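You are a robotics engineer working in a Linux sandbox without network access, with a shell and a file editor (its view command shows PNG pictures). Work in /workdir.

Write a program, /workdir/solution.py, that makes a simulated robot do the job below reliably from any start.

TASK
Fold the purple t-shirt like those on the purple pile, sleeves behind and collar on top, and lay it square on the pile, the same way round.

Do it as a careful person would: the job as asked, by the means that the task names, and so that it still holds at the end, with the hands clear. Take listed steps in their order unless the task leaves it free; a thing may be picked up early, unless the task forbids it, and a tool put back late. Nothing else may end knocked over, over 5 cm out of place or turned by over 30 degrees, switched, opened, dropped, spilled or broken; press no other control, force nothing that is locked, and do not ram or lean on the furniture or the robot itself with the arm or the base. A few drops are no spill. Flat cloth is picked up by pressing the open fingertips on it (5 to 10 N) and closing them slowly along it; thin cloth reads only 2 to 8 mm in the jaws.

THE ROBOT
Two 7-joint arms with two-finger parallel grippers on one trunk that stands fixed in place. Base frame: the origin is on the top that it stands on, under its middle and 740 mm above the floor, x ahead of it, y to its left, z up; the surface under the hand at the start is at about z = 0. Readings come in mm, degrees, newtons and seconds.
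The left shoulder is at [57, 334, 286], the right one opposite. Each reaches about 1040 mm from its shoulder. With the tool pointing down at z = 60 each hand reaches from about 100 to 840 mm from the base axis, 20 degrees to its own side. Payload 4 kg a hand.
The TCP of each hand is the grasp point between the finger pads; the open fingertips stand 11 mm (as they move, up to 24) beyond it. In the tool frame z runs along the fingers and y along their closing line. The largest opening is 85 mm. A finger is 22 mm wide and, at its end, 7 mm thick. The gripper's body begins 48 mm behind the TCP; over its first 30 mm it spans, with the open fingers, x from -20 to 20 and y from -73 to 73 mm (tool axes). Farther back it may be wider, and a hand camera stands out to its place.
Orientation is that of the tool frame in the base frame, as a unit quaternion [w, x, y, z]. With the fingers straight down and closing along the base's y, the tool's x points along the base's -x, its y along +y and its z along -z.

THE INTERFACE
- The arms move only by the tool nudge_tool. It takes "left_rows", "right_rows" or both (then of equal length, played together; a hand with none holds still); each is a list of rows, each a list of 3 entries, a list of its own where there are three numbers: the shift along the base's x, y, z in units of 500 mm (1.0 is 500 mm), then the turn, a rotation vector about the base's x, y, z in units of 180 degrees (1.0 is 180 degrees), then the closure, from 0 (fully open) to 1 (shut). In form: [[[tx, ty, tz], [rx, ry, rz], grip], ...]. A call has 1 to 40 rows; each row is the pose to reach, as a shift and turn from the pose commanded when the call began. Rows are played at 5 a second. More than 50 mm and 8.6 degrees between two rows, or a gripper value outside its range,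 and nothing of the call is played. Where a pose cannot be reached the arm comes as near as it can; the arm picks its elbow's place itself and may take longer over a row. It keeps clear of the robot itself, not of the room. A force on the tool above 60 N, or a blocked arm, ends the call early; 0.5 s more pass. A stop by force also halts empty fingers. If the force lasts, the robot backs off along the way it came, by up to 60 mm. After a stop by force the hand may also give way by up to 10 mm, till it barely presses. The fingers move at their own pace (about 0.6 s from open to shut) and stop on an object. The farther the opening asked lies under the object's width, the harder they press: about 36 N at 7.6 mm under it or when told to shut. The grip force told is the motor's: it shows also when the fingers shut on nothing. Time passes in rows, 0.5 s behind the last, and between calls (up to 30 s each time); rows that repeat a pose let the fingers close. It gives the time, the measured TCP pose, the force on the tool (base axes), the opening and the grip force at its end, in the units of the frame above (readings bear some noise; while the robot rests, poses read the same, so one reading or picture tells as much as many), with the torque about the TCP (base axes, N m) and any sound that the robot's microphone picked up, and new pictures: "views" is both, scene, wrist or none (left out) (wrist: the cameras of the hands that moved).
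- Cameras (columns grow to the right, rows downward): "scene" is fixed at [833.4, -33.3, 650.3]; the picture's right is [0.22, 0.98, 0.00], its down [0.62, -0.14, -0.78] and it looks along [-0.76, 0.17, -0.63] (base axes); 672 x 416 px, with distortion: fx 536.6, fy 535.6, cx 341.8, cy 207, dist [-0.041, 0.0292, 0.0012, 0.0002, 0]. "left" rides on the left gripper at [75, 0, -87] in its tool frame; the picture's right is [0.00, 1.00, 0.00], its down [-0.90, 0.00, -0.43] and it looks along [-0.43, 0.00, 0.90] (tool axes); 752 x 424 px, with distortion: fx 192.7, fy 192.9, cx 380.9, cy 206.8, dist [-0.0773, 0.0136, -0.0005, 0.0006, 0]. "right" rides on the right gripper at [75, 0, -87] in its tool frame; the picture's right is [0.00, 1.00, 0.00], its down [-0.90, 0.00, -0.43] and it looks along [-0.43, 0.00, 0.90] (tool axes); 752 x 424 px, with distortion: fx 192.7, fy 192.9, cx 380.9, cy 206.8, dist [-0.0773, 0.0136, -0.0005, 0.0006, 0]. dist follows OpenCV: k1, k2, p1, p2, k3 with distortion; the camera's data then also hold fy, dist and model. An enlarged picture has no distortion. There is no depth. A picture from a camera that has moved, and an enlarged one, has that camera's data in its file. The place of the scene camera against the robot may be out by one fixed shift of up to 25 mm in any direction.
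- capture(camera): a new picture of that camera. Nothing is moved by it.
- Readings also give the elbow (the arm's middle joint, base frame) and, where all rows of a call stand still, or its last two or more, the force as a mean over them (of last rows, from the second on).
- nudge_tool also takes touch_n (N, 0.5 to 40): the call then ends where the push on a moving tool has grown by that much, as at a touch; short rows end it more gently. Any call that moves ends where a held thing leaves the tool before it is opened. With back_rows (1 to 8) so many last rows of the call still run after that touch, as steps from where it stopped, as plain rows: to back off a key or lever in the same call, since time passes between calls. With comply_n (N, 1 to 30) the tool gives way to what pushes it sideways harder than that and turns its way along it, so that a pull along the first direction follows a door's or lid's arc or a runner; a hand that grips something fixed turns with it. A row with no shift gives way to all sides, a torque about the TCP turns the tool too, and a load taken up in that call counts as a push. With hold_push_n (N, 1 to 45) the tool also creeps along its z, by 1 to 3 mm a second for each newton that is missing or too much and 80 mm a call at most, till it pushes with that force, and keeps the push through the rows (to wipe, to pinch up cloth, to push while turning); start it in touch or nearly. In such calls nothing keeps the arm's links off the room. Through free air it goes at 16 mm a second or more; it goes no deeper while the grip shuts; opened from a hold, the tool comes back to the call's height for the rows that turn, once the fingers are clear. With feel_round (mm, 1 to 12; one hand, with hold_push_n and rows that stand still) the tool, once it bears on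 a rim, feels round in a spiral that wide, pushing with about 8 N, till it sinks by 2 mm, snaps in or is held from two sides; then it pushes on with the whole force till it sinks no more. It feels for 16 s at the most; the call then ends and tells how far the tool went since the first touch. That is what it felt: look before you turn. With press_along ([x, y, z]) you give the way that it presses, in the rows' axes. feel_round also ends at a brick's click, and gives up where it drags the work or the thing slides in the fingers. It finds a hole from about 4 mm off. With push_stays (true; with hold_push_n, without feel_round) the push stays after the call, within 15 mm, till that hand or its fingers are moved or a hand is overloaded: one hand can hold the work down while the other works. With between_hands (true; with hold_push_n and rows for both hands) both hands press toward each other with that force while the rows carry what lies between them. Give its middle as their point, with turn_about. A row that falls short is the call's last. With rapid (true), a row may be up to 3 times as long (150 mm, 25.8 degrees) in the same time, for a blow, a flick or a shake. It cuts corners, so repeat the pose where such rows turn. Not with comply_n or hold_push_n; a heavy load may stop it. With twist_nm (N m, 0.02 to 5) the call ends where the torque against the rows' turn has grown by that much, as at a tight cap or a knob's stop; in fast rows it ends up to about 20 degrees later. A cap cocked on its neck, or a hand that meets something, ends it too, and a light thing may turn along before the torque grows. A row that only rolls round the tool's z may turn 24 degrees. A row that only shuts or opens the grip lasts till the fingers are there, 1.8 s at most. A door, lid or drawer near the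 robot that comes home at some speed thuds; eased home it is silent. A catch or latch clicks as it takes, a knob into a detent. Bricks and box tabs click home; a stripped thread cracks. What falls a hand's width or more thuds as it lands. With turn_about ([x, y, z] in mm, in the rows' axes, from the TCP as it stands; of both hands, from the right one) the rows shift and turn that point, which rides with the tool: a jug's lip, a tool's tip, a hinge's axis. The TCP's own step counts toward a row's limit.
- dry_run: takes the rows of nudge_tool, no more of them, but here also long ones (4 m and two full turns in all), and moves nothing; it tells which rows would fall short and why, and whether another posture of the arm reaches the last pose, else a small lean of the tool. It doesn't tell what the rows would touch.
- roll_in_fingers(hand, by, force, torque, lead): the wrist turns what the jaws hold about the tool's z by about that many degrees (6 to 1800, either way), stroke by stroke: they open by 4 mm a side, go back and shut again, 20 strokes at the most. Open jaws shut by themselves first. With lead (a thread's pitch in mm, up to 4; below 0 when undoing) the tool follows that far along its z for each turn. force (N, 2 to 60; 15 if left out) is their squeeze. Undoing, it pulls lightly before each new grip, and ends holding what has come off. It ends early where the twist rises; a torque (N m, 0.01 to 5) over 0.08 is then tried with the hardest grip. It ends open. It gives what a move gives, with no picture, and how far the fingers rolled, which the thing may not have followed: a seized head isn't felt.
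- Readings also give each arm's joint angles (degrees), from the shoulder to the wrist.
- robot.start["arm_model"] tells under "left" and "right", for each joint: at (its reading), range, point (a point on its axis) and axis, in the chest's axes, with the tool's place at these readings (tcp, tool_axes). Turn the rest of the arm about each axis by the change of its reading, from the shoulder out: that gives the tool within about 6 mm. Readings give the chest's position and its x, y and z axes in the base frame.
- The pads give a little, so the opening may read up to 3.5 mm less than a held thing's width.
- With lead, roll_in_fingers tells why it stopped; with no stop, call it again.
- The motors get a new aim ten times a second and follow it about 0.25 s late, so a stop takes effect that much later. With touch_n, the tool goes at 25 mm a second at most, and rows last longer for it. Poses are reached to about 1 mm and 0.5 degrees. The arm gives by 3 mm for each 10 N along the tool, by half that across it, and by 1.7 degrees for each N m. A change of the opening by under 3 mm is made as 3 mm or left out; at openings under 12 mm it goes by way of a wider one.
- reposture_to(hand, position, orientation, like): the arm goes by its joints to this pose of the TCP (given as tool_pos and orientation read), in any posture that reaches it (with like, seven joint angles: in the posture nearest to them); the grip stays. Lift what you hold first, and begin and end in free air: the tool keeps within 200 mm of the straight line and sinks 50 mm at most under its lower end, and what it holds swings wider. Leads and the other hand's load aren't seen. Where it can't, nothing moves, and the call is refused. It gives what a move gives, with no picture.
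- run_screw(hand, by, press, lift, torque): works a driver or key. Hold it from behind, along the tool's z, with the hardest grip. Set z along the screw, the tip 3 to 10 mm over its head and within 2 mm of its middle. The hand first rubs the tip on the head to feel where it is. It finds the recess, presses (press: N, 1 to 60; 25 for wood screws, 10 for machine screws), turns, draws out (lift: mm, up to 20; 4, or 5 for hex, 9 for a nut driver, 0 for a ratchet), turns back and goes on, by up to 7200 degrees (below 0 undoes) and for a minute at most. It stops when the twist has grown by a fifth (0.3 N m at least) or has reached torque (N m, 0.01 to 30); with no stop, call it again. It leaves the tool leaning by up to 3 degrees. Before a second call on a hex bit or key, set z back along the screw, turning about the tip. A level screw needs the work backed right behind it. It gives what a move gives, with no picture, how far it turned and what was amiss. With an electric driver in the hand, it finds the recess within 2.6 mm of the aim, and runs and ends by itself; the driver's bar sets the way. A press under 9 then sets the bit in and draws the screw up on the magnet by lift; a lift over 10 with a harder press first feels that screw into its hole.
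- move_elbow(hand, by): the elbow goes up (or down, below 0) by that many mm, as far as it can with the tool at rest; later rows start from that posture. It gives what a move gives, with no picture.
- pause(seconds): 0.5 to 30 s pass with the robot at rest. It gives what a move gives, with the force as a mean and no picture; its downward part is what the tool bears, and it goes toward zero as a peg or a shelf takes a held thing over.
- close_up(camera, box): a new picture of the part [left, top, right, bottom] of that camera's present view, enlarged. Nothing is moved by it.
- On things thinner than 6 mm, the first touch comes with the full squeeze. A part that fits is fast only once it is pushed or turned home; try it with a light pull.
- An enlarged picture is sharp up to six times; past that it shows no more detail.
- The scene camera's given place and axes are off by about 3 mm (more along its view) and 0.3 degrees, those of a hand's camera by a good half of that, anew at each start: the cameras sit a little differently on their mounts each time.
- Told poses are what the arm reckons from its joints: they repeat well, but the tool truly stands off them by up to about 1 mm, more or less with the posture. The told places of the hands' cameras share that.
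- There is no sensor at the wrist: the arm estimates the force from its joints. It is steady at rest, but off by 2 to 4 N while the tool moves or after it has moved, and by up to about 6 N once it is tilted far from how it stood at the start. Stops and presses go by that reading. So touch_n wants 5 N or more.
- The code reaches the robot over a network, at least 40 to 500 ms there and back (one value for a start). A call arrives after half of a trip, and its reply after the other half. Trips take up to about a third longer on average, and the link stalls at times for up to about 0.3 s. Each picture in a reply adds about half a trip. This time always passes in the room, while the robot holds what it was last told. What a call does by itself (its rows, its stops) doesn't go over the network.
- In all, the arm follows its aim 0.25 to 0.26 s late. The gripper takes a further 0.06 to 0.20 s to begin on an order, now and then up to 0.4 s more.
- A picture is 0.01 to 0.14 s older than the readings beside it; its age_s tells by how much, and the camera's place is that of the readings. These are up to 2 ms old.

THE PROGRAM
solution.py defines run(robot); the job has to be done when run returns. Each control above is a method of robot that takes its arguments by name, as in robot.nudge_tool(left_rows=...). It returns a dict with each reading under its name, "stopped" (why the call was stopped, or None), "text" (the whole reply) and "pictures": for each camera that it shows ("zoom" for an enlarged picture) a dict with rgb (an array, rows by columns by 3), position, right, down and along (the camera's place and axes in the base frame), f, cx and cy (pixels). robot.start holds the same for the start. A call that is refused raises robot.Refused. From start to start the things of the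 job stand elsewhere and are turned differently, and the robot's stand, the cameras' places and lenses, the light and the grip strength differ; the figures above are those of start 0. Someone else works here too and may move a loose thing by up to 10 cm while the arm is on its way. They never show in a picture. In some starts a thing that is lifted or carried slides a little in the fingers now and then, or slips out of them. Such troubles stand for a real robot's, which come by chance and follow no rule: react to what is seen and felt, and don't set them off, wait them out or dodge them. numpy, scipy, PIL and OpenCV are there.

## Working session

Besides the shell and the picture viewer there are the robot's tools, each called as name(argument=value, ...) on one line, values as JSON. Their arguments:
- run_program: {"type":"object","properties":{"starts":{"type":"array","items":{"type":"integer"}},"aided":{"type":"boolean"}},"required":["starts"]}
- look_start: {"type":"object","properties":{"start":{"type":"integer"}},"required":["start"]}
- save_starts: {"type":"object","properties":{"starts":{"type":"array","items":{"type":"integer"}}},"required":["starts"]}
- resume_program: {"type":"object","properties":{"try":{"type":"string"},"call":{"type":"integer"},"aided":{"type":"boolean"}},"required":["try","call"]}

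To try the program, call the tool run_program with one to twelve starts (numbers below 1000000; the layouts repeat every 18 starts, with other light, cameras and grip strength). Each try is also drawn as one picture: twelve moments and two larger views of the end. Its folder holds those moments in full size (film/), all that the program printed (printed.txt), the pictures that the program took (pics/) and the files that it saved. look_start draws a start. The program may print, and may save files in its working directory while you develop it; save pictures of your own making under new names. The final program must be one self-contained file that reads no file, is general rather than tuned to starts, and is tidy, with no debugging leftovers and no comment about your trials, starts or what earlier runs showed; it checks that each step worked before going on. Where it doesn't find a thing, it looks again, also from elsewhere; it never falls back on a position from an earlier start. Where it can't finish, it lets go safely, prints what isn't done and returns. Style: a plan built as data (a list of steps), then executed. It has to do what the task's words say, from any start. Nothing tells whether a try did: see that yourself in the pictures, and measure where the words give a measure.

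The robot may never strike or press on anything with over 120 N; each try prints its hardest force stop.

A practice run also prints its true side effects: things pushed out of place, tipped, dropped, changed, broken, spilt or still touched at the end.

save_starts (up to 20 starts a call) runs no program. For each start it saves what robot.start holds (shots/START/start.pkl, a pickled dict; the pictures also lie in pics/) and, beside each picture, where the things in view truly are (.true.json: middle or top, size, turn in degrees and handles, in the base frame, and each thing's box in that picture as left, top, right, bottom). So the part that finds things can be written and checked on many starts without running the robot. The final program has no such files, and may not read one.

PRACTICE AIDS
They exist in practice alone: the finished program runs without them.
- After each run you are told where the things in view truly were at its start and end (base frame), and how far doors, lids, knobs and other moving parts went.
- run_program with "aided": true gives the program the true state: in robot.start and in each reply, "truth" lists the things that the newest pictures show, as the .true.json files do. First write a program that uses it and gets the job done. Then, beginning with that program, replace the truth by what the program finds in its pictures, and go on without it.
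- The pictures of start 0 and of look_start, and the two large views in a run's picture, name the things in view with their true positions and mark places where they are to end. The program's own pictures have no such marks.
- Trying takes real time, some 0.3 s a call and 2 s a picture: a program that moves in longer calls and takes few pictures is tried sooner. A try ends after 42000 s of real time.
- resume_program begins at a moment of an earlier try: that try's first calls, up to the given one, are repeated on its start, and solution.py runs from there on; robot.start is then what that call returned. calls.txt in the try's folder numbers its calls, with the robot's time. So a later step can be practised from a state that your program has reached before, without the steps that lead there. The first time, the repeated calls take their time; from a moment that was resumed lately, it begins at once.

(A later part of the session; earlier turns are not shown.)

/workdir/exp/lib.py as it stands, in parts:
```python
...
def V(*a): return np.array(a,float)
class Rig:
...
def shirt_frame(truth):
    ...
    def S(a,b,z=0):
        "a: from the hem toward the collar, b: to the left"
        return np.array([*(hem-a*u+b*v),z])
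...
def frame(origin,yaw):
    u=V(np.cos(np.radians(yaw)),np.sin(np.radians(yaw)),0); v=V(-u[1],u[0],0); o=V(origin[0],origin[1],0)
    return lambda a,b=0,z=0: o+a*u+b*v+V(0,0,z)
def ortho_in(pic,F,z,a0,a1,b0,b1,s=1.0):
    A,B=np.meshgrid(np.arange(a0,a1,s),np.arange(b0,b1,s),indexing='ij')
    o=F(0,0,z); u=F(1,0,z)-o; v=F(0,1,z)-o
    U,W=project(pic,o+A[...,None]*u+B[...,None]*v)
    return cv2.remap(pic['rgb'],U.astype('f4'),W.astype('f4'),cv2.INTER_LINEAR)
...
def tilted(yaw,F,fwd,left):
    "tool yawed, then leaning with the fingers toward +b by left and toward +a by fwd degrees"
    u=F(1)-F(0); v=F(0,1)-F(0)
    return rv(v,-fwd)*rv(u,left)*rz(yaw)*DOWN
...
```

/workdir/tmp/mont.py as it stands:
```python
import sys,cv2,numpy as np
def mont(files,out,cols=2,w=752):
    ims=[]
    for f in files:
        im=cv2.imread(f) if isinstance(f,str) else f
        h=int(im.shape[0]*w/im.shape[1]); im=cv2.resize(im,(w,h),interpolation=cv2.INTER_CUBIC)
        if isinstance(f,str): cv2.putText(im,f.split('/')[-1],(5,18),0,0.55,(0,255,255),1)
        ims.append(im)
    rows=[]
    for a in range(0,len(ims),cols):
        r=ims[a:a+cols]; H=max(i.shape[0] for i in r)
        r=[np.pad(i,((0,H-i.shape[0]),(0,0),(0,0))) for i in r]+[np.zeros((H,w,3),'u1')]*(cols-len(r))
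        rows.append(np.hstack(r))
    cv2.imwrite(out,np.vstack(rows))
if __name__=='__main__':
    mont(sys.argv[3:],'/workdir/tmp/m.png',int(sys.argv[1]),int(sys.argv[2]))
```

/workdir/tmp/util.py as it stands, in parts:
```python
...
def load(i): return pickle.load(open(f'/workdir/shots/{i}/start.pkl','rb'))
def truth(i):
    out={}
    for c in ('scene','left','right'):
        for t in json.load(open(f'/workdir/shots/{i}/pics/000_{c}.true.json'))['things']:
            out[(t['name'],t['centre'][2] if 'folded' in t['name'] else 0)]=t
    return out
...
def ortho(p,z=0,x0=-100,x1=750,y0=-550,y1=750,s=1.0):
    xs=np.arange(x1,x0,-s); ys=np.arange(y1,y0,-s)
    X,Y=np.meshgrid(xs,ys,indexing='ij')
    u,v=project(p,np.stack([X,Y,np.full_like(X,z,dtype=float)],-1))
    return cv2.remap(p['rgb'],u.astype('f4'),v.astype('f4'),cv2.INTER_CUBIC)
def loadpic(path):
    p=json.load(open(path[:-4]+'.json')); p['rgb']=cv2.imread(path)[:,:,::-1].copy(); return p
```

```bash
cd /workdir; cat shots/12/pics/000_left.true.json | python3 -c "import json,sys; d=json.load(sys.stdin); [print(t) for t in d['things']]; print({k:v for k,v in d.items() if k!='things'})"; cat tmp/clear.py; cat runs/003_start12/printed.txt | cut -c1-170
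```

```text
{'name': 'purple t-shirt', 'centre': [354.0, -15.0, 2.0], 'corners': [[224.0, 230.0, 3.0], [254.0, -274.0, 3.0], [595.0, -168.0, 2.0], [575.0, 165.0, 2.0]], 'top_z': 8.0, 'own_corners': [[575.0, 165.0, 2.0], [595.0, -168.0, 2.0], [254.0, -274.0, 3.0], [224.0, 230.0, 3.0]], 'lies_open': 1.0, 'neck': [151.0, -27.0, 2.0], 'box': [121, -19, 400, 233]}
{'name': 'folded purple t-shirt', 'centre': [273.0, 484.0, 52.0], 'size': [189.0, 229.0, 21.0], 'yaw': 105.0, 'tilt': 0, 'foot_top_z': [42.0, 62.0], 'box': [492, -16, 627, 158]}
{'name': 'folded purple t-shirt', 'centre': [268.0, 476.0, 31.0], 'size': [189.0, 229.0, 21.0], 'yaw': 106.0, 'tilt': 0, 'foot_top_z': [18.0, 43.0], 'box': [480, -12, 580, 155]}
{'name': 'folded purple t-shirt', 'centre': [272.0, 481.0, 10.0], 'size': [189.0, 229.0, 21.0], 'yaw': 104.0, 'tilt': 0, 'foot_top_z': [-2.0, 22.0], 'box': [483, 43, 495, 151]}
{'time_s': 0.0}
from kin import *
def segd(p1,q1,p2,q2):
    "vectorised over leading dims by sampling"
    t=np.linspace(0,1,9)[:,None]
    A=p1[...,None,:]+(q1-p1)[...,None,:]*t
    d=q2-p2; w=A-p2[...,None,:]
    s=np.clip((w*d[...,None,:]).sum(-1)/np.maximum((d*d).sum(-1),1e-9)[...,None],0,1)
    return np.linalg.norm(w-s[...,None]*d[...,None,:],axis=-1).min(-1)
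def arm(h,p,R):
    "capsules for each swivel (deg, + is outward)"
    sg=1 if h=='left' else -1
    S=V(60,330*sg,286); z=R.apply([0,0,1]); W=p-309.5*z; D=np.linalg.norm(W-S)
    if D>732 or D<246: return None
    n=(W-S)/D; a=(420.8**2-314.4**2+D*D)/(2*D); r=np.sqrt(420.8**2-a*a)
    up=V(0,0,1)-n*n[2]; up/=np.linalg.norm(up); side=np.cross(up,n)*sg
    sw=np.arange(-90,91,15); E=S+a*n+r*(np.cos(np.radians(sw))[:,None]*up+np.sin(np.radians(sw))[:,None]*side)
    f=(W-E)/314.4; q6=np.degrees(np.arccos(f@z)); ok=(q6<115)&(E[:,2]>150)
    if not ok.any(): return None
    E=E[ok]; k=len(E); T=lambda x:np.tile(x,(k,1)); x=R.apply([1,0,0]); y=R.apply([0,1,0])
    caps=[(T(S-V(0,0,286)),T(S),50),(T(S),E,50),(E,T(W),45),(T(W),T(p-90*z),42),(T(p-90*z),T(p),25),(T(p-95*z+75*x-20*y),T(p-95*z+75*x+20*y),22),(T(p-160*z+55*x-30*y),T(p-160*z+55*x+30*y),18)]
    return sw[ok],caps
def clearance(L,Rr,full=False):
    a=arm('left',*L); b=arm('right',*Rr)
    if a is None or b is None: return (-999 if a is None else -998),0,0
    C=np.full((len(a[0]),len(b[0])),1e9)
    for p1,q1,r1 in a[1]:
        for p2,q2,r2 in b[1]:
            C=np.minimum(C,segd(p1[:,None]+0*p2[None],q1[:,None]+0*p2[None],p2[None]+0*p1[:,None],q2[None]+0*p1[:,None])-r1-r2)
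    for k,(sw,caps) in enumerate((a,b)):
        c=np.full(len(sw),1e9)
        for p1,q1,r1 in caps[1:]: c=np.minimum(c,segd(p1,q1,0*p1,0*p1+V(0,0,900))-r1-25)
        for p1,q1,r1 in caps[3:]:
            c=np.minimum(c,segd(p1,q1,caps[0][0],caps[0][1])-r1-50)
        C=np.minimum(C,c[:,None] if k==0 else c[None])
    sc=np.minimum(C,80)-0.02*(abs(a[0]-20)[:,None]+abs(b[0]-20)[None])
    i,j=np.unravel_index(sc.argmax(),C.shape)
    return int(C[i,j]),int(a[0][i]),int(b[0][j])
if __name__=='__main__':
  for i in range(18):
    S,yaw=shirt_frame(list(truth(i).values())); out=[]
    for sg in (1,-1):
        own,opp=('left','right')[::sg]
        d={own:(S(22,155*sg,26),ori(yaw)),opp:(S(300,222*sg,26),ori(yaw))}
        out.append(clearance(d['left'],d['right']))
        d={own:(S(22,155*sg,26),ori(yaw)),opp:(S(300,222*sg,26),ori(yaw,180+yaw,15))}
        out.append(clearance(d['left'],d['right']))
        d={opp:(S(22,155*sg,26),ori(yaw,yaw,10)),own:(S(300,222*sg,26),ori(yaw,180+yaw,20))}
        out.append(clearance(d['left'],d['right']))
    print(i,round(yaw),out)
[3.1 / 7] over stop=None
     right p=[554.2, 150.9, 144.9] cmd=[553.7 151.9 144. ] F=[-0.1, 0.5, -1.8] open=31.5 gf=0.1 q=[37.3, 66.3, -33.2, 29.3, 30.2, 88.8, 130.5]
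     left p=[272.8, 210.5, 144.3] cmd=[272.9 210.2 144. ] F=[-0.1, -1.4, -0.2] open=31.5 gf=0.1 q=[-2.2, 11.4, -33.9, 132.5, 7.7, 40.6, 139.4]
[5.2 / 28] approach stop=None
     right p=[553.5, 151.9, 28.6] cmd=[553.7 151.9  28. ] F=[1.3, 0.0, 1.4] open=31.5 gf=0.0 q=[35.8, 72.0, -31.7, 38.8, 31.2, 74.6, 127.6]
     left p=[272.5, 209.9, 28.5] cmd=[272.9 210.2  28.5] F=[-1.2, 1.5, 0.2] open=31.5 gf=0.0 q=[16.9, 31.5, -14.1, 141.1, 29.9, 12.2, 118.1]
[7.4 / 108] pinch stop=None
     right p=[555.2, 141.5, 26.3] cmd=[555.2 141.5  26.3] F=[0.0, 2.3, 7.7] open=3.6 gf=34.6 q=[34.1, 70.6, -31.7, 43.1, 31.5, 71.7, 127.2]
     left p=[273.4, 197.0, 26.4] cmd=[273.4 197.   26.4] F=[0.9, 3.5, 6.0] open=2.1 gf=34.7 q=[19.3, 32.2, -14.1, 139.9, 29.1, 12.6, 116.2]
[10.8 / 317] arc1 stop=None
     right p=[557.0, 82.0, 57.1] cmd=[557.7  85.9  64.8] F=[-0.7, 0.9, 0.5] open=3.3 gf=34.6 q=[27.7, 63.7, -32.4, 54.3, 31.0, 69.8, 128.1]
     left p=[282.4, 51.6, 117.3] cmd=[282.4  52.6 119.6] F=[-1.7, -0.3, -0.3] open=2.1 gf=34.8 q=[25.6, 27.5, -31.7, 116.8, 17.3, 42.2, 109.2]
[12.6 / 453] arc2 stop=None
     right p=[559.3, 50.3, 33.0] cmd=[559.6  54.1  40. ] F=[-0.8, 0.3, 1.5] open=3.3 gf=35.0 q=[24.2, 63.2, -32.0, 60.9, 32.0, 64.3, 128.2]
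     left p=[287.4, -38.3, 36.8] cmd=[287.8 -37.4  40. ] F=[-2.1, 0.1, -0.9] open=2.1 gf=35.2 q=[40.1, 42.8, -24.3, 106.5, 23.0, 37.0, 99.3]
[14.8 / 508] release stop=None
     right p=[560.5, 22.9, 147.8] cmd=[561.3  26.1 155. ] F=[0.6, 1.4, 0.3] open=36.3 gf=0.0 q=[20.9, 53.7, -34.9, 59.3, 28.8, 75.1, 131.9]
     left p=[289.0, -65.8, 153.5] cmd=[289.5 -65.3 155. ] F=[-0.3, 0.4, -1.5] open=36.0 gf=0.1 q=[38.7, 33.8, -29.7, 95.6, 16.0, 56.3, 103.5]
[17.8 / 517] swap stop=None
     left p=[379.8, 199.1, 197.7] cmd=[380. 200. 200.] F=[0.2, 0.1, -2.2] open=36.0 gf=0.0 q=[-2.2, 15.5, -29.6, 113.0, 9.1, 53.9, 144.8]
     right p=[380.0, -203.8, 193.0] cmd=[ 380. -200.  200.] F=[-0.3, 0.6, -1.6] open=36.3 gf=0.0 q=[-14.5, 19.4, -46.2, 113.2, 17.6, 54.9, 143.1]
[20.8 / 523] over stop=None
     left p=[570.6, -158.4, 141.1] cmd=[ 571.5 -157.6  144. ] F=[-1.5, 0.7, -0.3] open=32.7 gf=0.1 q=[40.2, 67.9, -22.8, 23.4, 22.3, 89.3, 127.6]
     right p=[300.0, -252.1, 137.1] cmd=[ 300. -249.  144.] F=[0.7, 0.2, -0.4] open=33.3 gf=0.1 q=[-21.3, 16.1, -46.3, 131.8, 17.5, 40.4, 145.7]
[22.7 / 544] approach stop=None
     left p=[571.7, -158.3, 26.3] cmd=[ 571.5 -157.6   28.3] F=[0.2, 2.0, -0.1] open=32.7 gf=0.1 q=[38.7, 72.8, -22.0, 34.1, 23.1, 74.3, 125.0]
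     right p=[300.0, -250.7, 25.1] cmd=[ 300.  -249.    28.3] F=[-0.5, 1.8, 17.0] open=32.1 gf=2.1 q=[2.8, 33.2, -19.3, 140.3, 45.6, 13.8, 119.4]
[24.9 / 602] pinch stop=None
     left p=[571.6, -147.4, 26.6] cmd=[ 571.6 -147.4   26.6] F=[-0.6, -2.3, 6.9] open=1.5 gf=21.8 q=[37.2, 70.8, -22.2, 39.1, 23.1, 71.2, 124.7]
     right p=[299.3, -239.3, 26.3] cmd=[ 299.3 -239.3   26.3] F=[0.7, -2.0, 8.0] open=1.5 gf=29.8 q=[5.1, 33.2, -20.2, 139.3, 44.2, 15.4, 117.6]
[28.2 / 706] arc1 stop=None
     left p=[566.3, -88.1, 57.5] cmd=[567.6 -91.6  64.8] F=[0.6, -2.3, -0.3] open=1.5 gf=22.0 q=[31.7, 62.2, -22.6, 53.5, 23.5, 67.1, 124.7]
     right p=[289.5, -90.8, 118.8] cmd=[290.6 -91.5 119.7] F=[0.2, 0.5, 0.3] open=1.5 gf=29.3 q=[13.3, 27.3, -41.9, 120.9, 24.6, 42.2, 112.4]
[30.1 / 755] arc2 stop=None
     left p=[564.8, -56.4, 33.0] cmd=[565.7 -59.8  40. ] F=[-1.1, -0.6, 2.2] open=1.5 gf=21.5 q=[28.5, 61.1, -22.4, 61.4, 24.4, 60.7, 124.7]
     right p=[284.6, -1.0, 38.3] cmd=[285.2  -1.5  40. ] F=[-0.2, 0.6, 0.6] open=1.5 gf=29.3 q=[33.2, 41.5, -30.7, 113.4, 33.0, 35.1, 97.9]
[32.9 / 805] release stop=None
     left p=[563.5, -28.9, 146.6] cmd=[564.  -31.8 155. ] F=[0.9, -0.7, -0.7] open=35.7 gf=0.1 q=[25.3, 51.4, -25.2, 60.4, 22.3, 71.4, 127.9]
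     right p=[282.0, 26.7, 153.4] cmd=[283.5  26.5 155. ] F=[0.4, -0.2, 0.3] open=36.9 gf=0.1 q=[29.3, 32.3, -40.6, 102.8, 23.1, 54.7, 104.1]
[35.8 / 816] look stop=None
     left p=[329.7, 153.5, 292.6] cmd=[330. 150. 300.] F=[0.6, -0.9, -0.4] open=85.2 gf=0.0 q=[-0.9, 16.6, -36.4, 95.2, 1.5, 83.8, 144.4]
     right p=[329.3, -149.9, 298.5] cmd=[ 330. -150.  300.] F=[0.8, -0.2, -0.5] open=84.9 gf=0.1 q=[-9.3, 19.2, -49.0, 94.1, 4.7, 84.8, 139.7]
```

```bash
cd /workdir; python3 tmp/mont.py 4 470 $(for i in 100 101 102 103 104 105 106 107 108 109 110 111 112 113 114 115 116 117 118 119; do echo shots/$i/pics/000_left.png; done)
```

```text
(no output)
```

View /workdir/tmp/m.png

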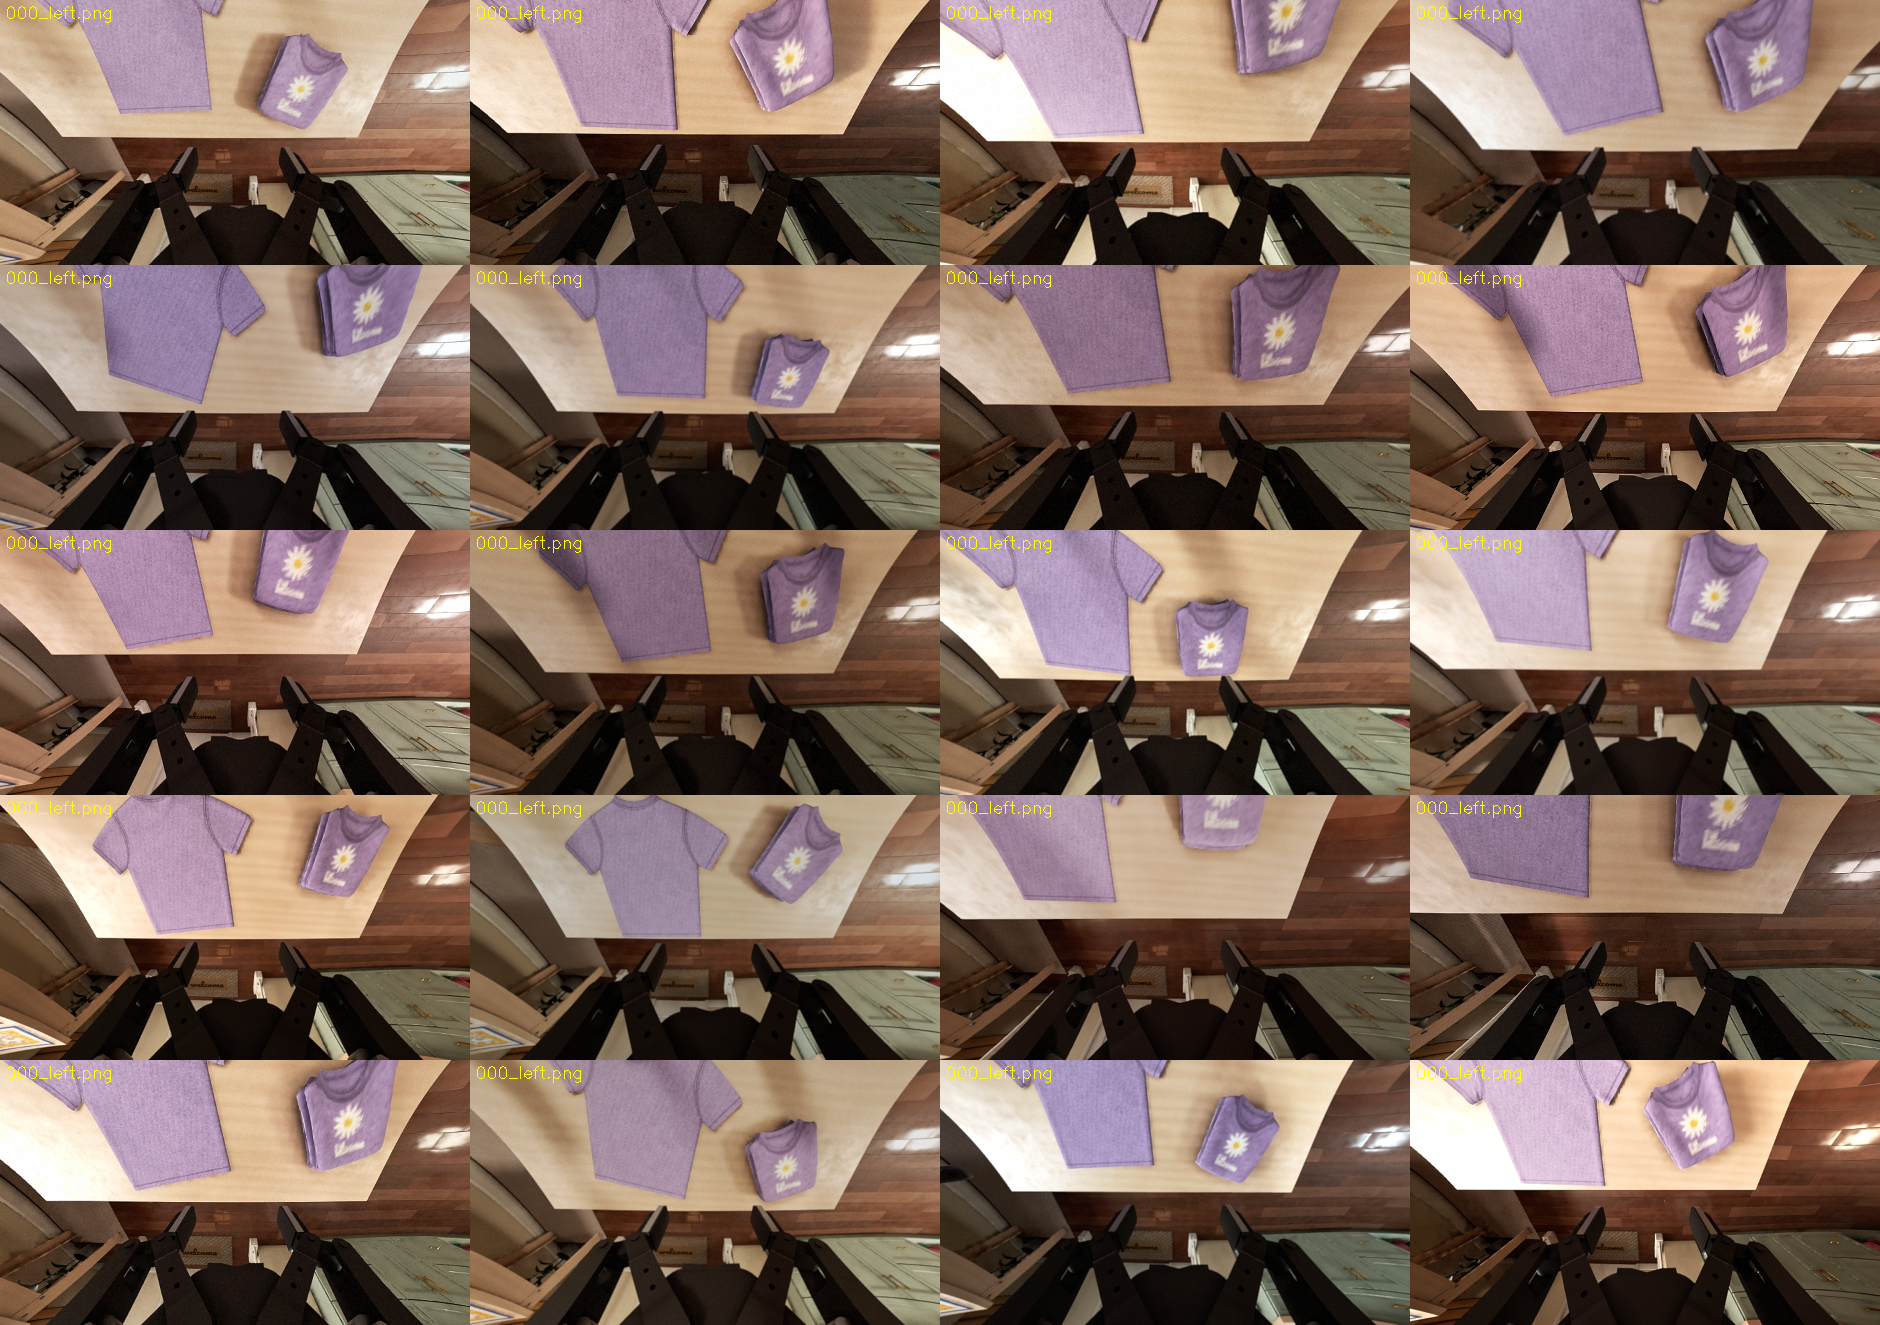

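```bash
cd /workdir; cat > tmp/col.py <<'E'
import sys; sys.path.insert(0,'/workdir/tmp')
from util import *
import runpy
L=runpy.run_path('/workdir/exp/lib.py')
half=[(0,167),(265,168),(252,207),(342,262),(412,142),(455,57),(437,0)]
poly=half+[(a,-b) for a,b in half[-2::-1]]
for i in list(range(18))+list(range(100,120)):
    st=load(i); T=list(truth(i).values()); S,yaw=L['shirt_frame'](T)
    out=[]
    for c in ('left','right'):
        p=st['pictures'][c]; im=ortho(p,2,0,610,-440,300,2).astype('f4')
        m=np.zeros(im.shape[:2],'u1'); P=np.array([S(a,b) for a,b in poly])
        cv2.fillPoly(m,[np.stack([(300-P[:,1])/2,(610-P[:,0])/2],1).astype('i4')],1)
        ok=cv2.erode((im.sum(-1)>0).astype('u1'),np.ones((9,9)))>0
        ins=(cv2.erode(m,np.ones((9,9)))>0)&ok; o=(cv2.dilate(m,np.ones((9,9)))==0)&ok&(cv2.dilate(m,np.ones((41,41)))>0)
        f=cv2.GaussianBlur(im,(0,0),1.2); k=(f[...,2]-f[...,1])/(f.sum(-1)+30)*1000
        out.append(f"{c} cloth {np.percentile(k[ins],[1,50,99]).round()} table {np.percentile(k[o],[1,50,99]).round()} br {np.percentile(f.sum(-1)[ins],50).round()} {np.percentile(f.sum(-1)[o],50).round()}")
    print(i,*out)
E
python3 tmp/col.py
```

```text
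0 left cloth [50. 55. 62.] table [-76. -61. -20.] br 515.0 586.0 right cloth [44. 60. 66.] table [-83. -64. -54.] br 438.0 483.0
1 left cloth [54. 59. 67.] table [-63. -49. -33.] br 565.0 638.0 right cloth [55. 58. 72.] table [-64. -53. -44.] br 523.0 571.0
2 left cloth [37. 43. 53.] table [-67. -46. -28.] br 505.0 587.0 right cloth [39. 46. 53.] table [-81. -57. -48.] br 489.0 535.0
3 left cloth [61. 65. 71.] table [-61. -46. -16.] br 478.0 552.0 right cloth [43. 54. 60.] table [-70. -62. -54.] br 511.0 574.0
4 left cloth [63. 69. 76.] table [-70. -59. -17.] br 423.0 483.0 right cloth [65. 69. 78.] table [-81. -63. -56.] br 416.0 464.0
5 left cloth [41. 51. 65.] table [-60. -33.  -2.] br 556.0 604.0 right cloth [46. 57. 69.] table [-56. -36. -28.] br 568.0 618.0
6 left cloth [51. 58. 65.] table [-74. -65. -41.] br 441.0 490.0 right cloth [64. 68. 74.] table [-68. -56. -48.] br 458.0 516.0
7 left cloth [39. 45. 58.] table [-64. -43. -23.] br 515.0 597.0 right cloth [56. 63. 75.] table [-52. -42. -34.] br 529.0 576.0
8 left cloth [61. 67. 75.] table [-64. -51. -21.] br 457.0 512.0 right cloth [45. 51. 58.] table [-78. -66. -46.] br 384.0 436.0
9 left cloth [72. 78. 86.] table [-64. -54. -27.] br 436.0 500.0 right cloth [76. 81. 86.] table [-63. -56. -43.] br 419.0 470.0
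10 left cloth [39. 49. 61.] table [-55. -33. -10.] br 589.0 683.0 right cloth [41. 52. 62.] table [-57. -46. -37.] br 495.0 542.0
11 left cloth [39. 48. 57.] table [-83. -34.   0.] br 603.0 654.0 right cloth [30. 37. 44.] table [-87. -62. -54.] br 533.0 583.0
12 left cloth [53. 58. 66.] table [-76. -65. -41.] br 426.0 471.0 right cloth [59. 65. 74.] table [-72. -59. -50.] br 395.0 434.0
13 left cloth [54. 58. 66.] table [-72. -63. -43.] br 538.0 592.0 right cloth [54. 58. 65.] table [-73. -62. -44.] br 434.0 496.0
14 left cloth [46. 51. 68.] table [-56. -47. -20.] br 591.0 625.0 right cloth [49. 53. 72.] table [-60. -44. -35.] br 521.0 560.0
15 left cloth [39. 47. 65.] table [-55. -35.  -2.] br 594.0 691.0 right cloth [46. 55. 66.] table [-56. -42. -34.] br 525.0 572.0
16 left cloth [59. 65. 80.] table [-55. -29.  -8.] br 488.0 580.0 right cloth [64. 70. 85.] table [-57. -47. -38.] br 507.0 545.0
17 left cloth [52. 56. 62.] table [-79. -65. -49.] br 463.0 538.0 right cloth [42. 47. 55.] table [-83. -75. -59.] br 474.0 514.0
100 left cloth [41. 48. 54.] table [-72. -57. -43.] br 517.0 563.0 right cloth [-11.  51.  58.] table [-75. -54. -26.] br 507.0 555.0
101 left cloth [32. 47. 55.] table [-116.  -54.  -35.] br 513.0 574.0 right cloth [49. 60. 67.] table [-94. -61. -53.] br 455.0 503.0
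102 left cloth [31. 41. 53.] table [-69. -52.   0.] br 585.0 623.0 right cloth [35. 46. 55.] table [-91. -62. -45.] br 502.0 539.0
103 left cloth [58. 63. 70.] table [-65. -48. -19.] br 484.0 555.0 right cloth [42. 47. 54.] table [-75. -65. -56.] br 459.0 519.0
104 left cloth [73. 78. 88.] table [-63. -46. -22.] br 441.0 496.0 right cloth [59. 65. 74.] table [-72. -57. -38.] br 485.0 541.0
105 left cloth [61. 71. 75.] table [-69. -60. -38.] br 414.0 485.0 right cloth [65. 72. 76.] table [-69. -61. -41.] br 455.0 540.0
106 left cloth [53. 58. 63.] table [-81. -71. -43.] br 386.0 446.0 right cloth [53. 57. 62.] table [-85. -75. -61.] br 416.0 478.0
107 left cloth [52. 57. 66.] table [-78. -71. -60.] br 471.0 516.0 right cloth [60. 63. 76.] table [-76. -65. -44.] br 445.0 509.0
108 left cloth [56. 61. 67.] table [-79. -59. -48.] br 488.0 538.0 right cloth [61. 66. 74.] table [-80. -53. -22.] br 486.0 540.0
109 left cloth [46. 53. 63.] table [-86. -78. -66.] br 360.0 391.0 right cloth [51. 55. 67.] table [-82. -75. -49.] br 400.0 437.0
110 left cloth [56. 61. 70.] table [-88. -52. -25.] br 534.0 625.0 right cloth [54. 60. 66.] table [-72. -63. -55.] br 465.0 525.0
111 left cloth [42. 46. 60.] table [-52. -37. -20.] br 562.0 622.0 right cloth [51. 56. 67.] table [-59. -40. -32.] br 596.0 634.0
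112 left cloth [40. 48. 54.] table [-78. -62. -28.] br 529.0 594.0 right cloth [56. 62. 68.] table [-79. -58. -47.] br 528.0 581.0
113 left cloth [43. 48. 57.] table [-67. -53. -27.] br 444.0 487.0 right cloth [23. 37. 47.] table [-91. -61. -47.] br 527.0 572.0
114 left cloth [37. 51. 58.] table [-56. -42. -19.] br 451.0 552.0 right cloth [34. 44. 60.] table [-66. -52. -36.] br 532.0 555.0
115 left cloth [59. 63. 70.] table [-69. -54. -31.] br 399.0 485.0 right cloth [62. 69. 73.] table [-70. -62. -53.] br 402.0 465.0
116 left cloth [47. 53. 61.] table [-71. -53. -26.] br 541.0 623.0 right cloth [52. 57. 63.] table [-64. -57. -50.] br 453.0 512.0
117 left cloth [33. 38. 47.] table [-80. -64. -51.] br 467.0 512.0 right cloth [30. 34. 41.] table [-85. -65. -50.] br 566.0 614.0
118 left cloth [46. 77. 84.] table [-58. -41. -12.] br 515.0 605.0 right cloth [48. 54. 59.] table [-73. -65. -57.] br 482.0 550.0
119 left cloth [31. 37. 54.] table [-66. -28.   0.] br 628.0 721.0 right cloth [36. 42. 53.] table [-74. -47. -41.] br 506.0 548.0
```

```bash
cd /workdir; cat > tmp/fin.py <<'E'
import sys; sys.path.insert(0,'/workdir/tmp')
from util import *
import runpy
L=runpy.run_path('/workdir/exp/lib.py')
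def view(p,c,yaw,z,tag):
    F=L['frame'](c,yaw); im=L['ortho_in'](p,F,z,-160,160,-140,140,0.5)[:,:,::-1].copy()
    cv2.rectangle(im,(int((140-94.5)*2),int((160-114.5)*2)),(int((140+94.5)*2),int((160+114.5)*2)),(0,255,0),1)
    for k in range(0,640,20): cv2.line(im,(0,k),(6 if k%100!=20 else 14,k),(0,0,0),1)
    cv2.putText(im,tag,(5,18),0,0.55,(0,0,255),1); return im
P='/workdir/runs/005_start12/pics/'
ims=[view(loadpic(P+'069_left.png'),(273,484),15,74,'final'),view(loadpic(P+'065_left.png'),(273,484),15,62,'pile'),]
for i in (110,):
    T=truth(i); t=max([t for t in T.values() if 'folded' in t['name']],key=lambda t:t['centre'][2])
    ims.append(view(load(i)['pictures']['left'],t['centre'],t['yaw']-90,62,str(i)))
a=np.hstack(ims)
b=np.hstack([view(loadpic(P+'044_left.png'),(392.7,-23.1),3.9,10,'packet'),view(loadpic(P+'052_left.png'),(466.5,4.5),-1.1,10,'turned'),view(loadpic(P+'037_left.png'),(392.7,-23.1),3.9,3,'mid arc')])
cv2.imwrite('/workdir/tmp/m.png',np.vstack([a,b]))
E
python3 tmp/fin.py
```

```text
(no output)
```

View /workdir/tmp/m.png

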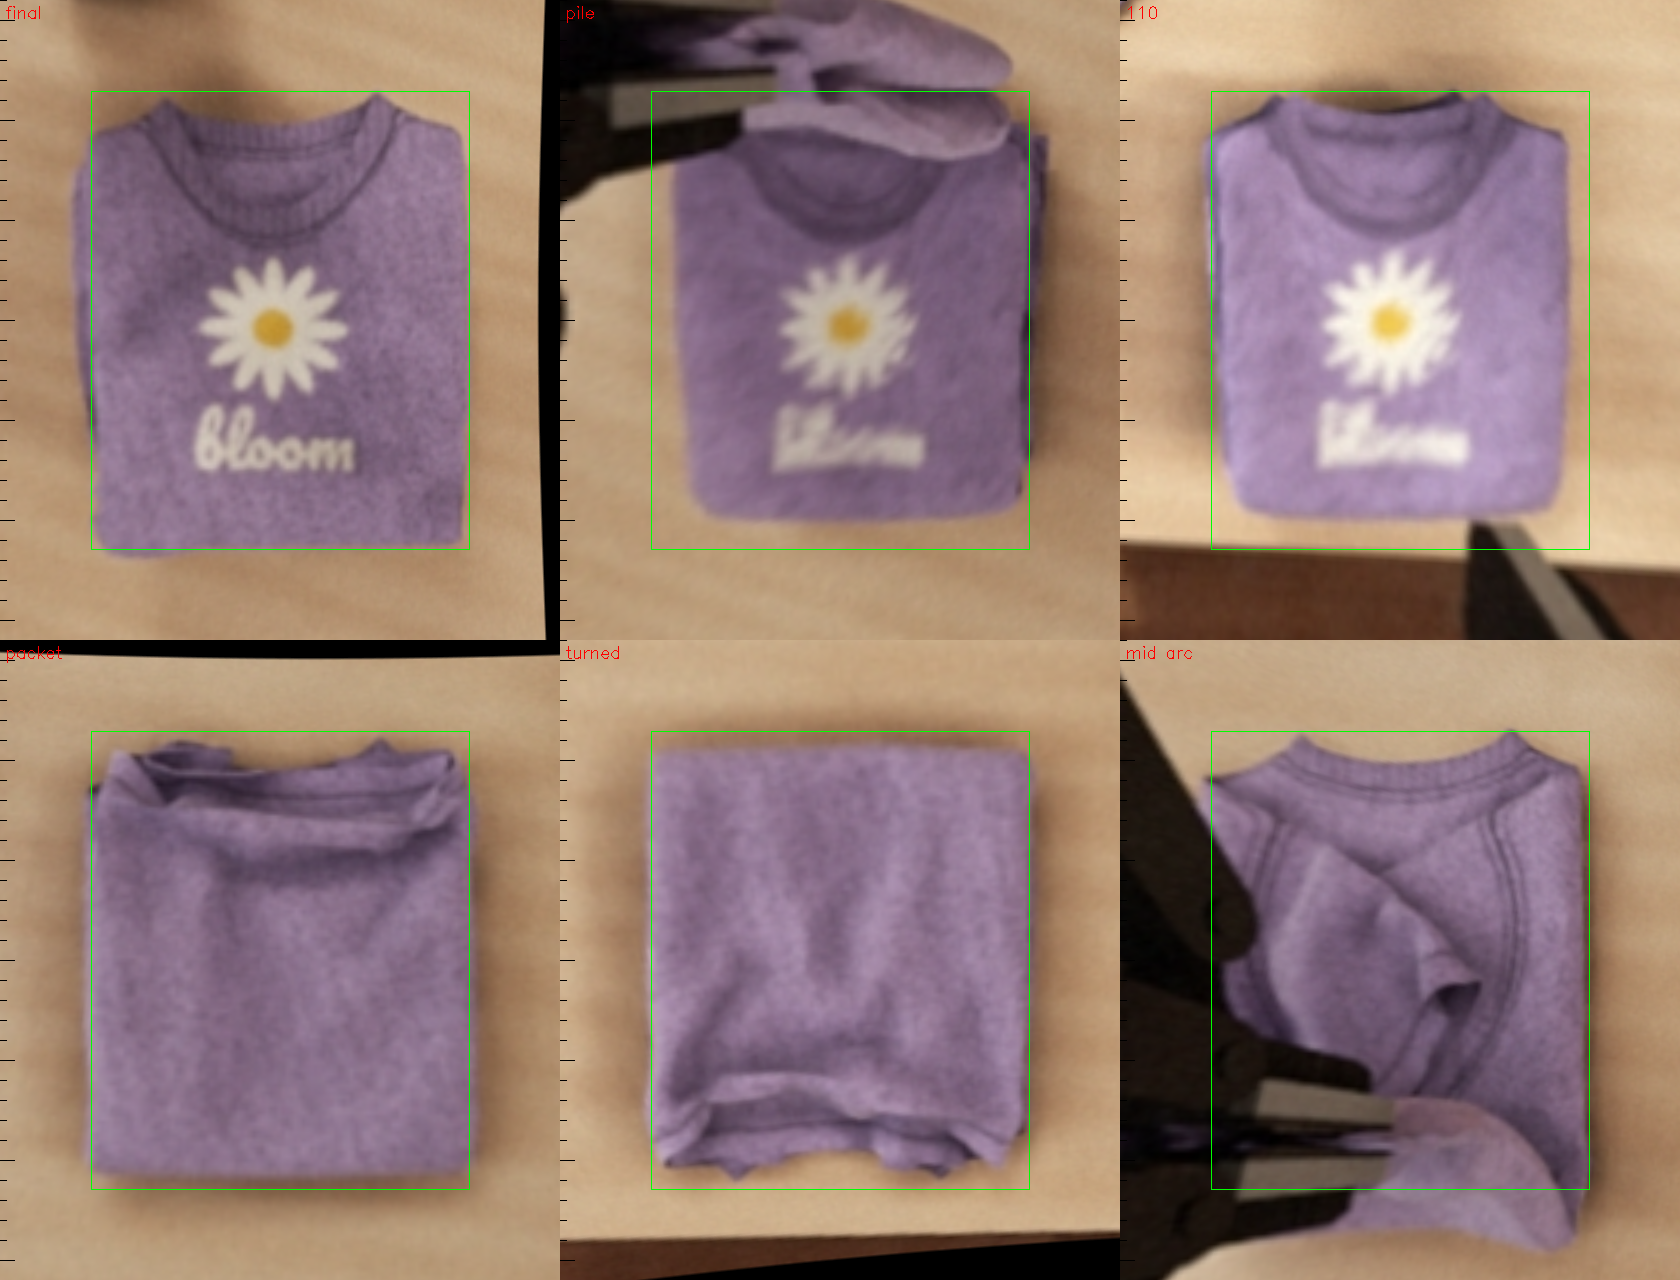

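```bash
cd /workdir; cat tmp/kin.py | head -30; cat > tmp/lay.py <<'E'
from clear import *
import util
def pile(i):
    for j in [i]+[k for k in range(100,120) if k%18==i]:
        T=[t for t in util.truth(j).values() if 'folded' in t['name']]
        if T: 
            t=max(T,key=lambda t:t['centre'][2]); return t['centre'],(t['yaw']-90+90)%180-90
if __name__=='__main__':
  for i in range(18):
    S,yaw=shirt_frame(list(truth(i).values())); c,py=pile(i); P=frame(c,py)
    out=[]
    for a,z in ((-135,275),(87,78),(125,95)):
        row=[]
        for left in (14,30,45):
            tip=P(a,-76,z); best=None
            for fw in range(-35 if a>0 else 0,60):
                R=tilted(py-90,P,fw,left)
                if np.linalg.norm(tip-333.5*R.apply([0,0,1])-V(60,-330,286))<718: best=fw; break
            row.append(best)
        out.append(row)
    print(i,'neck',S(455,0)[:2].round(),'hem',S(0,0)[:2].round(),'yaw',round(yaw),'pile',c,round(py),out)
E
cd tmp; python3 lay.py
```

```text
import sys; sys.path.insert(0,'/workdir/tmp'); sys.path.insert(0,'/workdir/exp')
from util import load,truth
from lib import *
from scipy.optimize import least_squares
M=load(0)['arm_model']; CH=np.array([0,0,285.8])
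def rodr(a,t):
    K=np.array([[0,-a[2],a[1]],[a[2],0,-a[0]],[-a[1],a[0],0]]); return np.eye(3)+np.sin(t)*K+(1-np.cos(t))*K@K
def fk(h,q):
    m=M[h]; R=np.eye(3); t=np.zeros(3); pts=[]; axs=[]
    for i in range(7):
        a=np.array(m['axis'][i]); a/=np.linalg.norm(a); p=np.array(m['point'][i])+CH
        pts.append(R@p+t); axs.append(R@a)
        Ri=rodr(a,np.radians(q[i]-m['at'][i]))
        t=R@(p-Ri@p)+t; R=R@Ri
    return R@(np.array(m['tcp'])+CH)+t, R@np.array(m['tool_axes']).T, np.array(pts), np.array(axs)
if __name__=='__main__':
    for h in ('left','right'):
        for i in (0,5,11):
            s=load(i); p,R,pts,_=fk(h,s[h+'_joint angles']); print(h,p.round(1),s[h+'_tool_pos'],pts[3].round(),s[h+'_elbow'])
        print(np.linalg.norm(pts[3]-pts[1]),np.linalg.norm(pts[5]-pts[3]),np.linalg.norm(p-pts[5]))
    for i in range(18):
        t=truth(i)
        if ('folded purple t-shirt',52) not in t: continue
        t=t[('folded purple t-shirt',52)]; c=np.array(t['centre'][:2]); a=np.radians(t['yaw']-90); u=np.array([np.cos(a),np.sin(a)]); v=np.array([-u[1],u[0]])
        out=[]
        for su,sv,h in ((1,-1,'right'),(-1,-1,'right'),(1,1,'left'),(-1,1,'left')):
            P=c+su*u*105+sv*v*70; S=np.array([60,330 if h=='left' else -330]); out.append((P.round().tolist(),int(np.linalg.norm(P-S))))
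        print(i,t['yaw']-90,out)
0 neck [114. -14.] hem [564.  51.] yaw 8 pile [346.0, 442.0, 52.0] -11 [[None, 0, 0], [-8, -35, -35], [0, -35, -35]]
1 neck [ 87. -75.] hem [538. -14.] yaw 8 pile [350.0, 389.0, 52.0] 16 [[0, 0, 0], [4, -9, -22], [11, -1, -12]]
2 neck [109.  71.] hem [561.  16.] yaw -7 pile [442.0, 449.0, 52.0] 3 [[9, 0, 0], [24, 4, -12], [31, 12, -3]]
3 neck [66. 38.] hem [518. -12.] yaw -6 pile [373.0, 491.0, 52.0] -12 [[None, 0, 0], [30, -25, -35], [37, -16, -35]]
4 neck [116. -31.] hem [568.  22.] yaw 7 pile [298.0, 510.0, 52.0] -11 [[None, 0, 0], [27, -35, -35], [34, -30, -35]]
5 neck [145.  -7.] hem [600.   0.] yaw 1 pile [313.0, 453.0, 52.0] -33 [[None, 0, 0], [-35, -35, -35], [-35, -35, -35]]
6 neck [90. 16.] hem [544.  -6.] yaw -3 pile [290.0, 455.0, 52.0] 0 [[0, 0, 0], [-1, -31, -35], [6, -22, -35]]
7 neck [87. 88.] hem [534.   5.] yaw -11 pile [377.0, 477.0, 52.0] -3 [[31, 0, 0], [20, -11, -35], [28, -2, -26]]
8 neck [87.  0.] hem [533.  90.] yaw 11 pile [358.0, 525.0, 52.0] 21 [[15, 0, 0], [38, 24, 16], [46, 32, 26]]
9 neck [72. 91.] hem [512. -28.] yaw -15 pile [412.0, 443.0, 52.0] 20 [[0, 0, 0], [24, 14, 7], [32, 22, 17]]
10 neck [53. 13.] hem [508.  26.] yaw 2 pile [422.0, 451.0, 52.0] -22 [[None, 0, 0], [7, -35, -35], [16, -35, -35]]
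11 neck [131.  79.] hem [586.  62.] yaw -2 pile [387.0, 498.0, 52.0] 30 [[9, 0, 0], [36, 29, 28], [45, 38, 39]]
12 neck [131. -29.] hem [585.  -2.] yaw 3 pile [273.0, 484.0, 52.0] 15 [[0, 0, 0], [16, -3, -19], [23, 5, -9]]
13 neck [ 67. -87.] hem [509.  22.] yaw 14 pile [325.0, 389.0, 52.0] 27 [[0, 0, 0], [8, -1, -9], [15, 7, 1]]
14 neck [84. 42.] hem [ 512. -114.] yaw -20 pile [269.0, 475.0, 52.0] 20 [[0, 0, 0], [16, 0, -13], [23, 8, -3]]
15 neck [79. 48.] hem [534.  34.] yaw -2 pile [435.0, 459.0, 52.0] -7 [[38, 0, 0], [24, -8, -34], [31, 0, -24]]
16 neck [95.  3.] hem [546.  56.] yaw 7 pile [389.0, 459.0, 52.0] 9 [[2, 0, 0], [21, 3, -12], [28, 11, -2]]
17 neck [  67. -109.] hem [516. -36.] yaw 9 pile [327.0, 382.0, 52.0] 28 [[0, 0, 0], [7, -1, -8], [15, 7, 2]]
```

```bash
cd /workdir; python3 - <<'E'
import sys; sys.path.insert(0,'tmp')
from util import *
for i in (0,5,11,104,119):
    s=load(i); m=s['arm_model']
    print(i,s['chest position'],np.round(m['left']['point'][:2]).tolist(),np.round(m['right']['point'][:2]).tolist(),s['left_orientation'],s['right_orientation'],s['left_tool_pos'],s['right_tool_pos'])
s=load(0); print(s.keys()); print({k:(v if k!='rgb' else v.shape) for k,v in s['pictures']['left'].items()}); print(np.round(s['arm_model']['left']['point']),s['arm_model']['left']['tcp'],s['arm_model']['left']['range'])
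E
cat runs/005_start12/pics/070_zoom.json
```

```text
0 [0.1, -0.1, 285.8] [[60.0, 330.0, -128.0], [57.0, 334.0, 0.0]] [[60.0, -330.0, -128.0], [59.0, -335.0, 0.0]] [0.001, -0.001, 1.0, -0.001] [0.0, 0.0, 1.0, 0.0] [470.3, 272.8, 289.1] [432.2, -158.7, 271.3]
5 [-0.0, 0.0, 285.9] [[60.0, 330.0, -128.0], [57.0, 334.0, 0.0]] [[60.0, -330.0, -128.0], [60.0, -335.0, 0.0]] [0.001, -0.001, 1.0, -0.001] [0.0, 0.0, 1.0, 0.0] [524.1, 312.8, 274.2] [445.2, -115.0, 264.2]
11 [-0.0, -0.0, 285.8] [[60.0, 330.0, -128.0], [63.0, 334.0, 0.0]] [[60.0, -330.0, -128.0], [61.0, -335.0, 0.0]] [0.0, 0.0, 1.0, 0.0] [0.001, 0.0, 1.0, 0.0] [500.6, 377.6, 257.7] [449.9, -95.1, 301.0]
104 [0.0, -0.1, 285.8] [[60.0, 330.0, -128.0], [60.0, 335.0, 0.0]] [[60.0, -330.0, -128.0], [59.0, -335.0, 0.0]] [0.0, 0.0, 1.0, 0.0] [0.001, 0.0, 1.0, 0.001] [426.1, 173.2, 285.7] [422.0, -183.0, 325.5]
119 [0.2, 0.0, 285.7] [[60.0, 330.0, -128.0], [63.0, 334.0, 0.0]] [[60.0, -330.0, -128.0], [61.0, -335.0, 0.0]] [0.0, 0.001, 1.0, 0.001] [0.0, 0.0, 1.0, 0.0] [491.9, 382.2, 309.2] [451.0, -90.3, 291.0]
dict_keys(['stopped', 'text', 'clock', 'left_tool_pos', 'left_orientation', 'left_wrist_force', 'left_ft_torque', 'left_opening', 'left_grasp_force', 'left_joint angles', 'left_elbow', 'right_tool_pos', 'right_orientation', 'right_wrist_force', 'right_ft_torque', 'right_opening', 'right_grasp_force', 'right_joint angles', 'right_elbow', 'chest position', 'chest axes', 'pictures', 'arm_model'])
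{'position': array([396.3, 273. , 375.9]), 'right': array([-0.0032,  1.    , -0.0012]), 'down': array([0.902 , 0.0033, 0.4318]), 'along': array([ 4.318e-01,  4.000e-04, -9.020e-01]), 'f': 192.7, 'cx': 380.9, 'cy': 206.8, 'fy': 192.9, 'dist': array([-0.0773,  0.0136, -0.0005,  0.0006,  0.    ]), 'model': 'radial', 'age_s': 0.042, 'rgb': (424, 752, 3)}
[[  60.  330. -128.]
 [  57.  334.    0.]
 [ 140.  402.  181.]
 [ 223.  461.  365.]
 [ 386.  335.  332.]
 [ 470.  273.  313.]
 [ 470.  273.  145.]] [470.5, 272.7, 3.3] [[-175.0, 175.0], [-126.0, 126.0], [-175.0, 175.0], [2.0, 145.0], [-175.0, 175.0], [-117.0, 117.0], [-175.0, 175.0]]
{"position": [279.4, 462.6, 417.0], "right": [0.9656, 0.2602, 0.0032], "down": [0.2333, -0.8713, 0.4318], "along": [0.1151, -0.4162, -0.9019], "f": 446.7, "cx": 378.9, "cy": 365.0, "age_s": 0.017}
```

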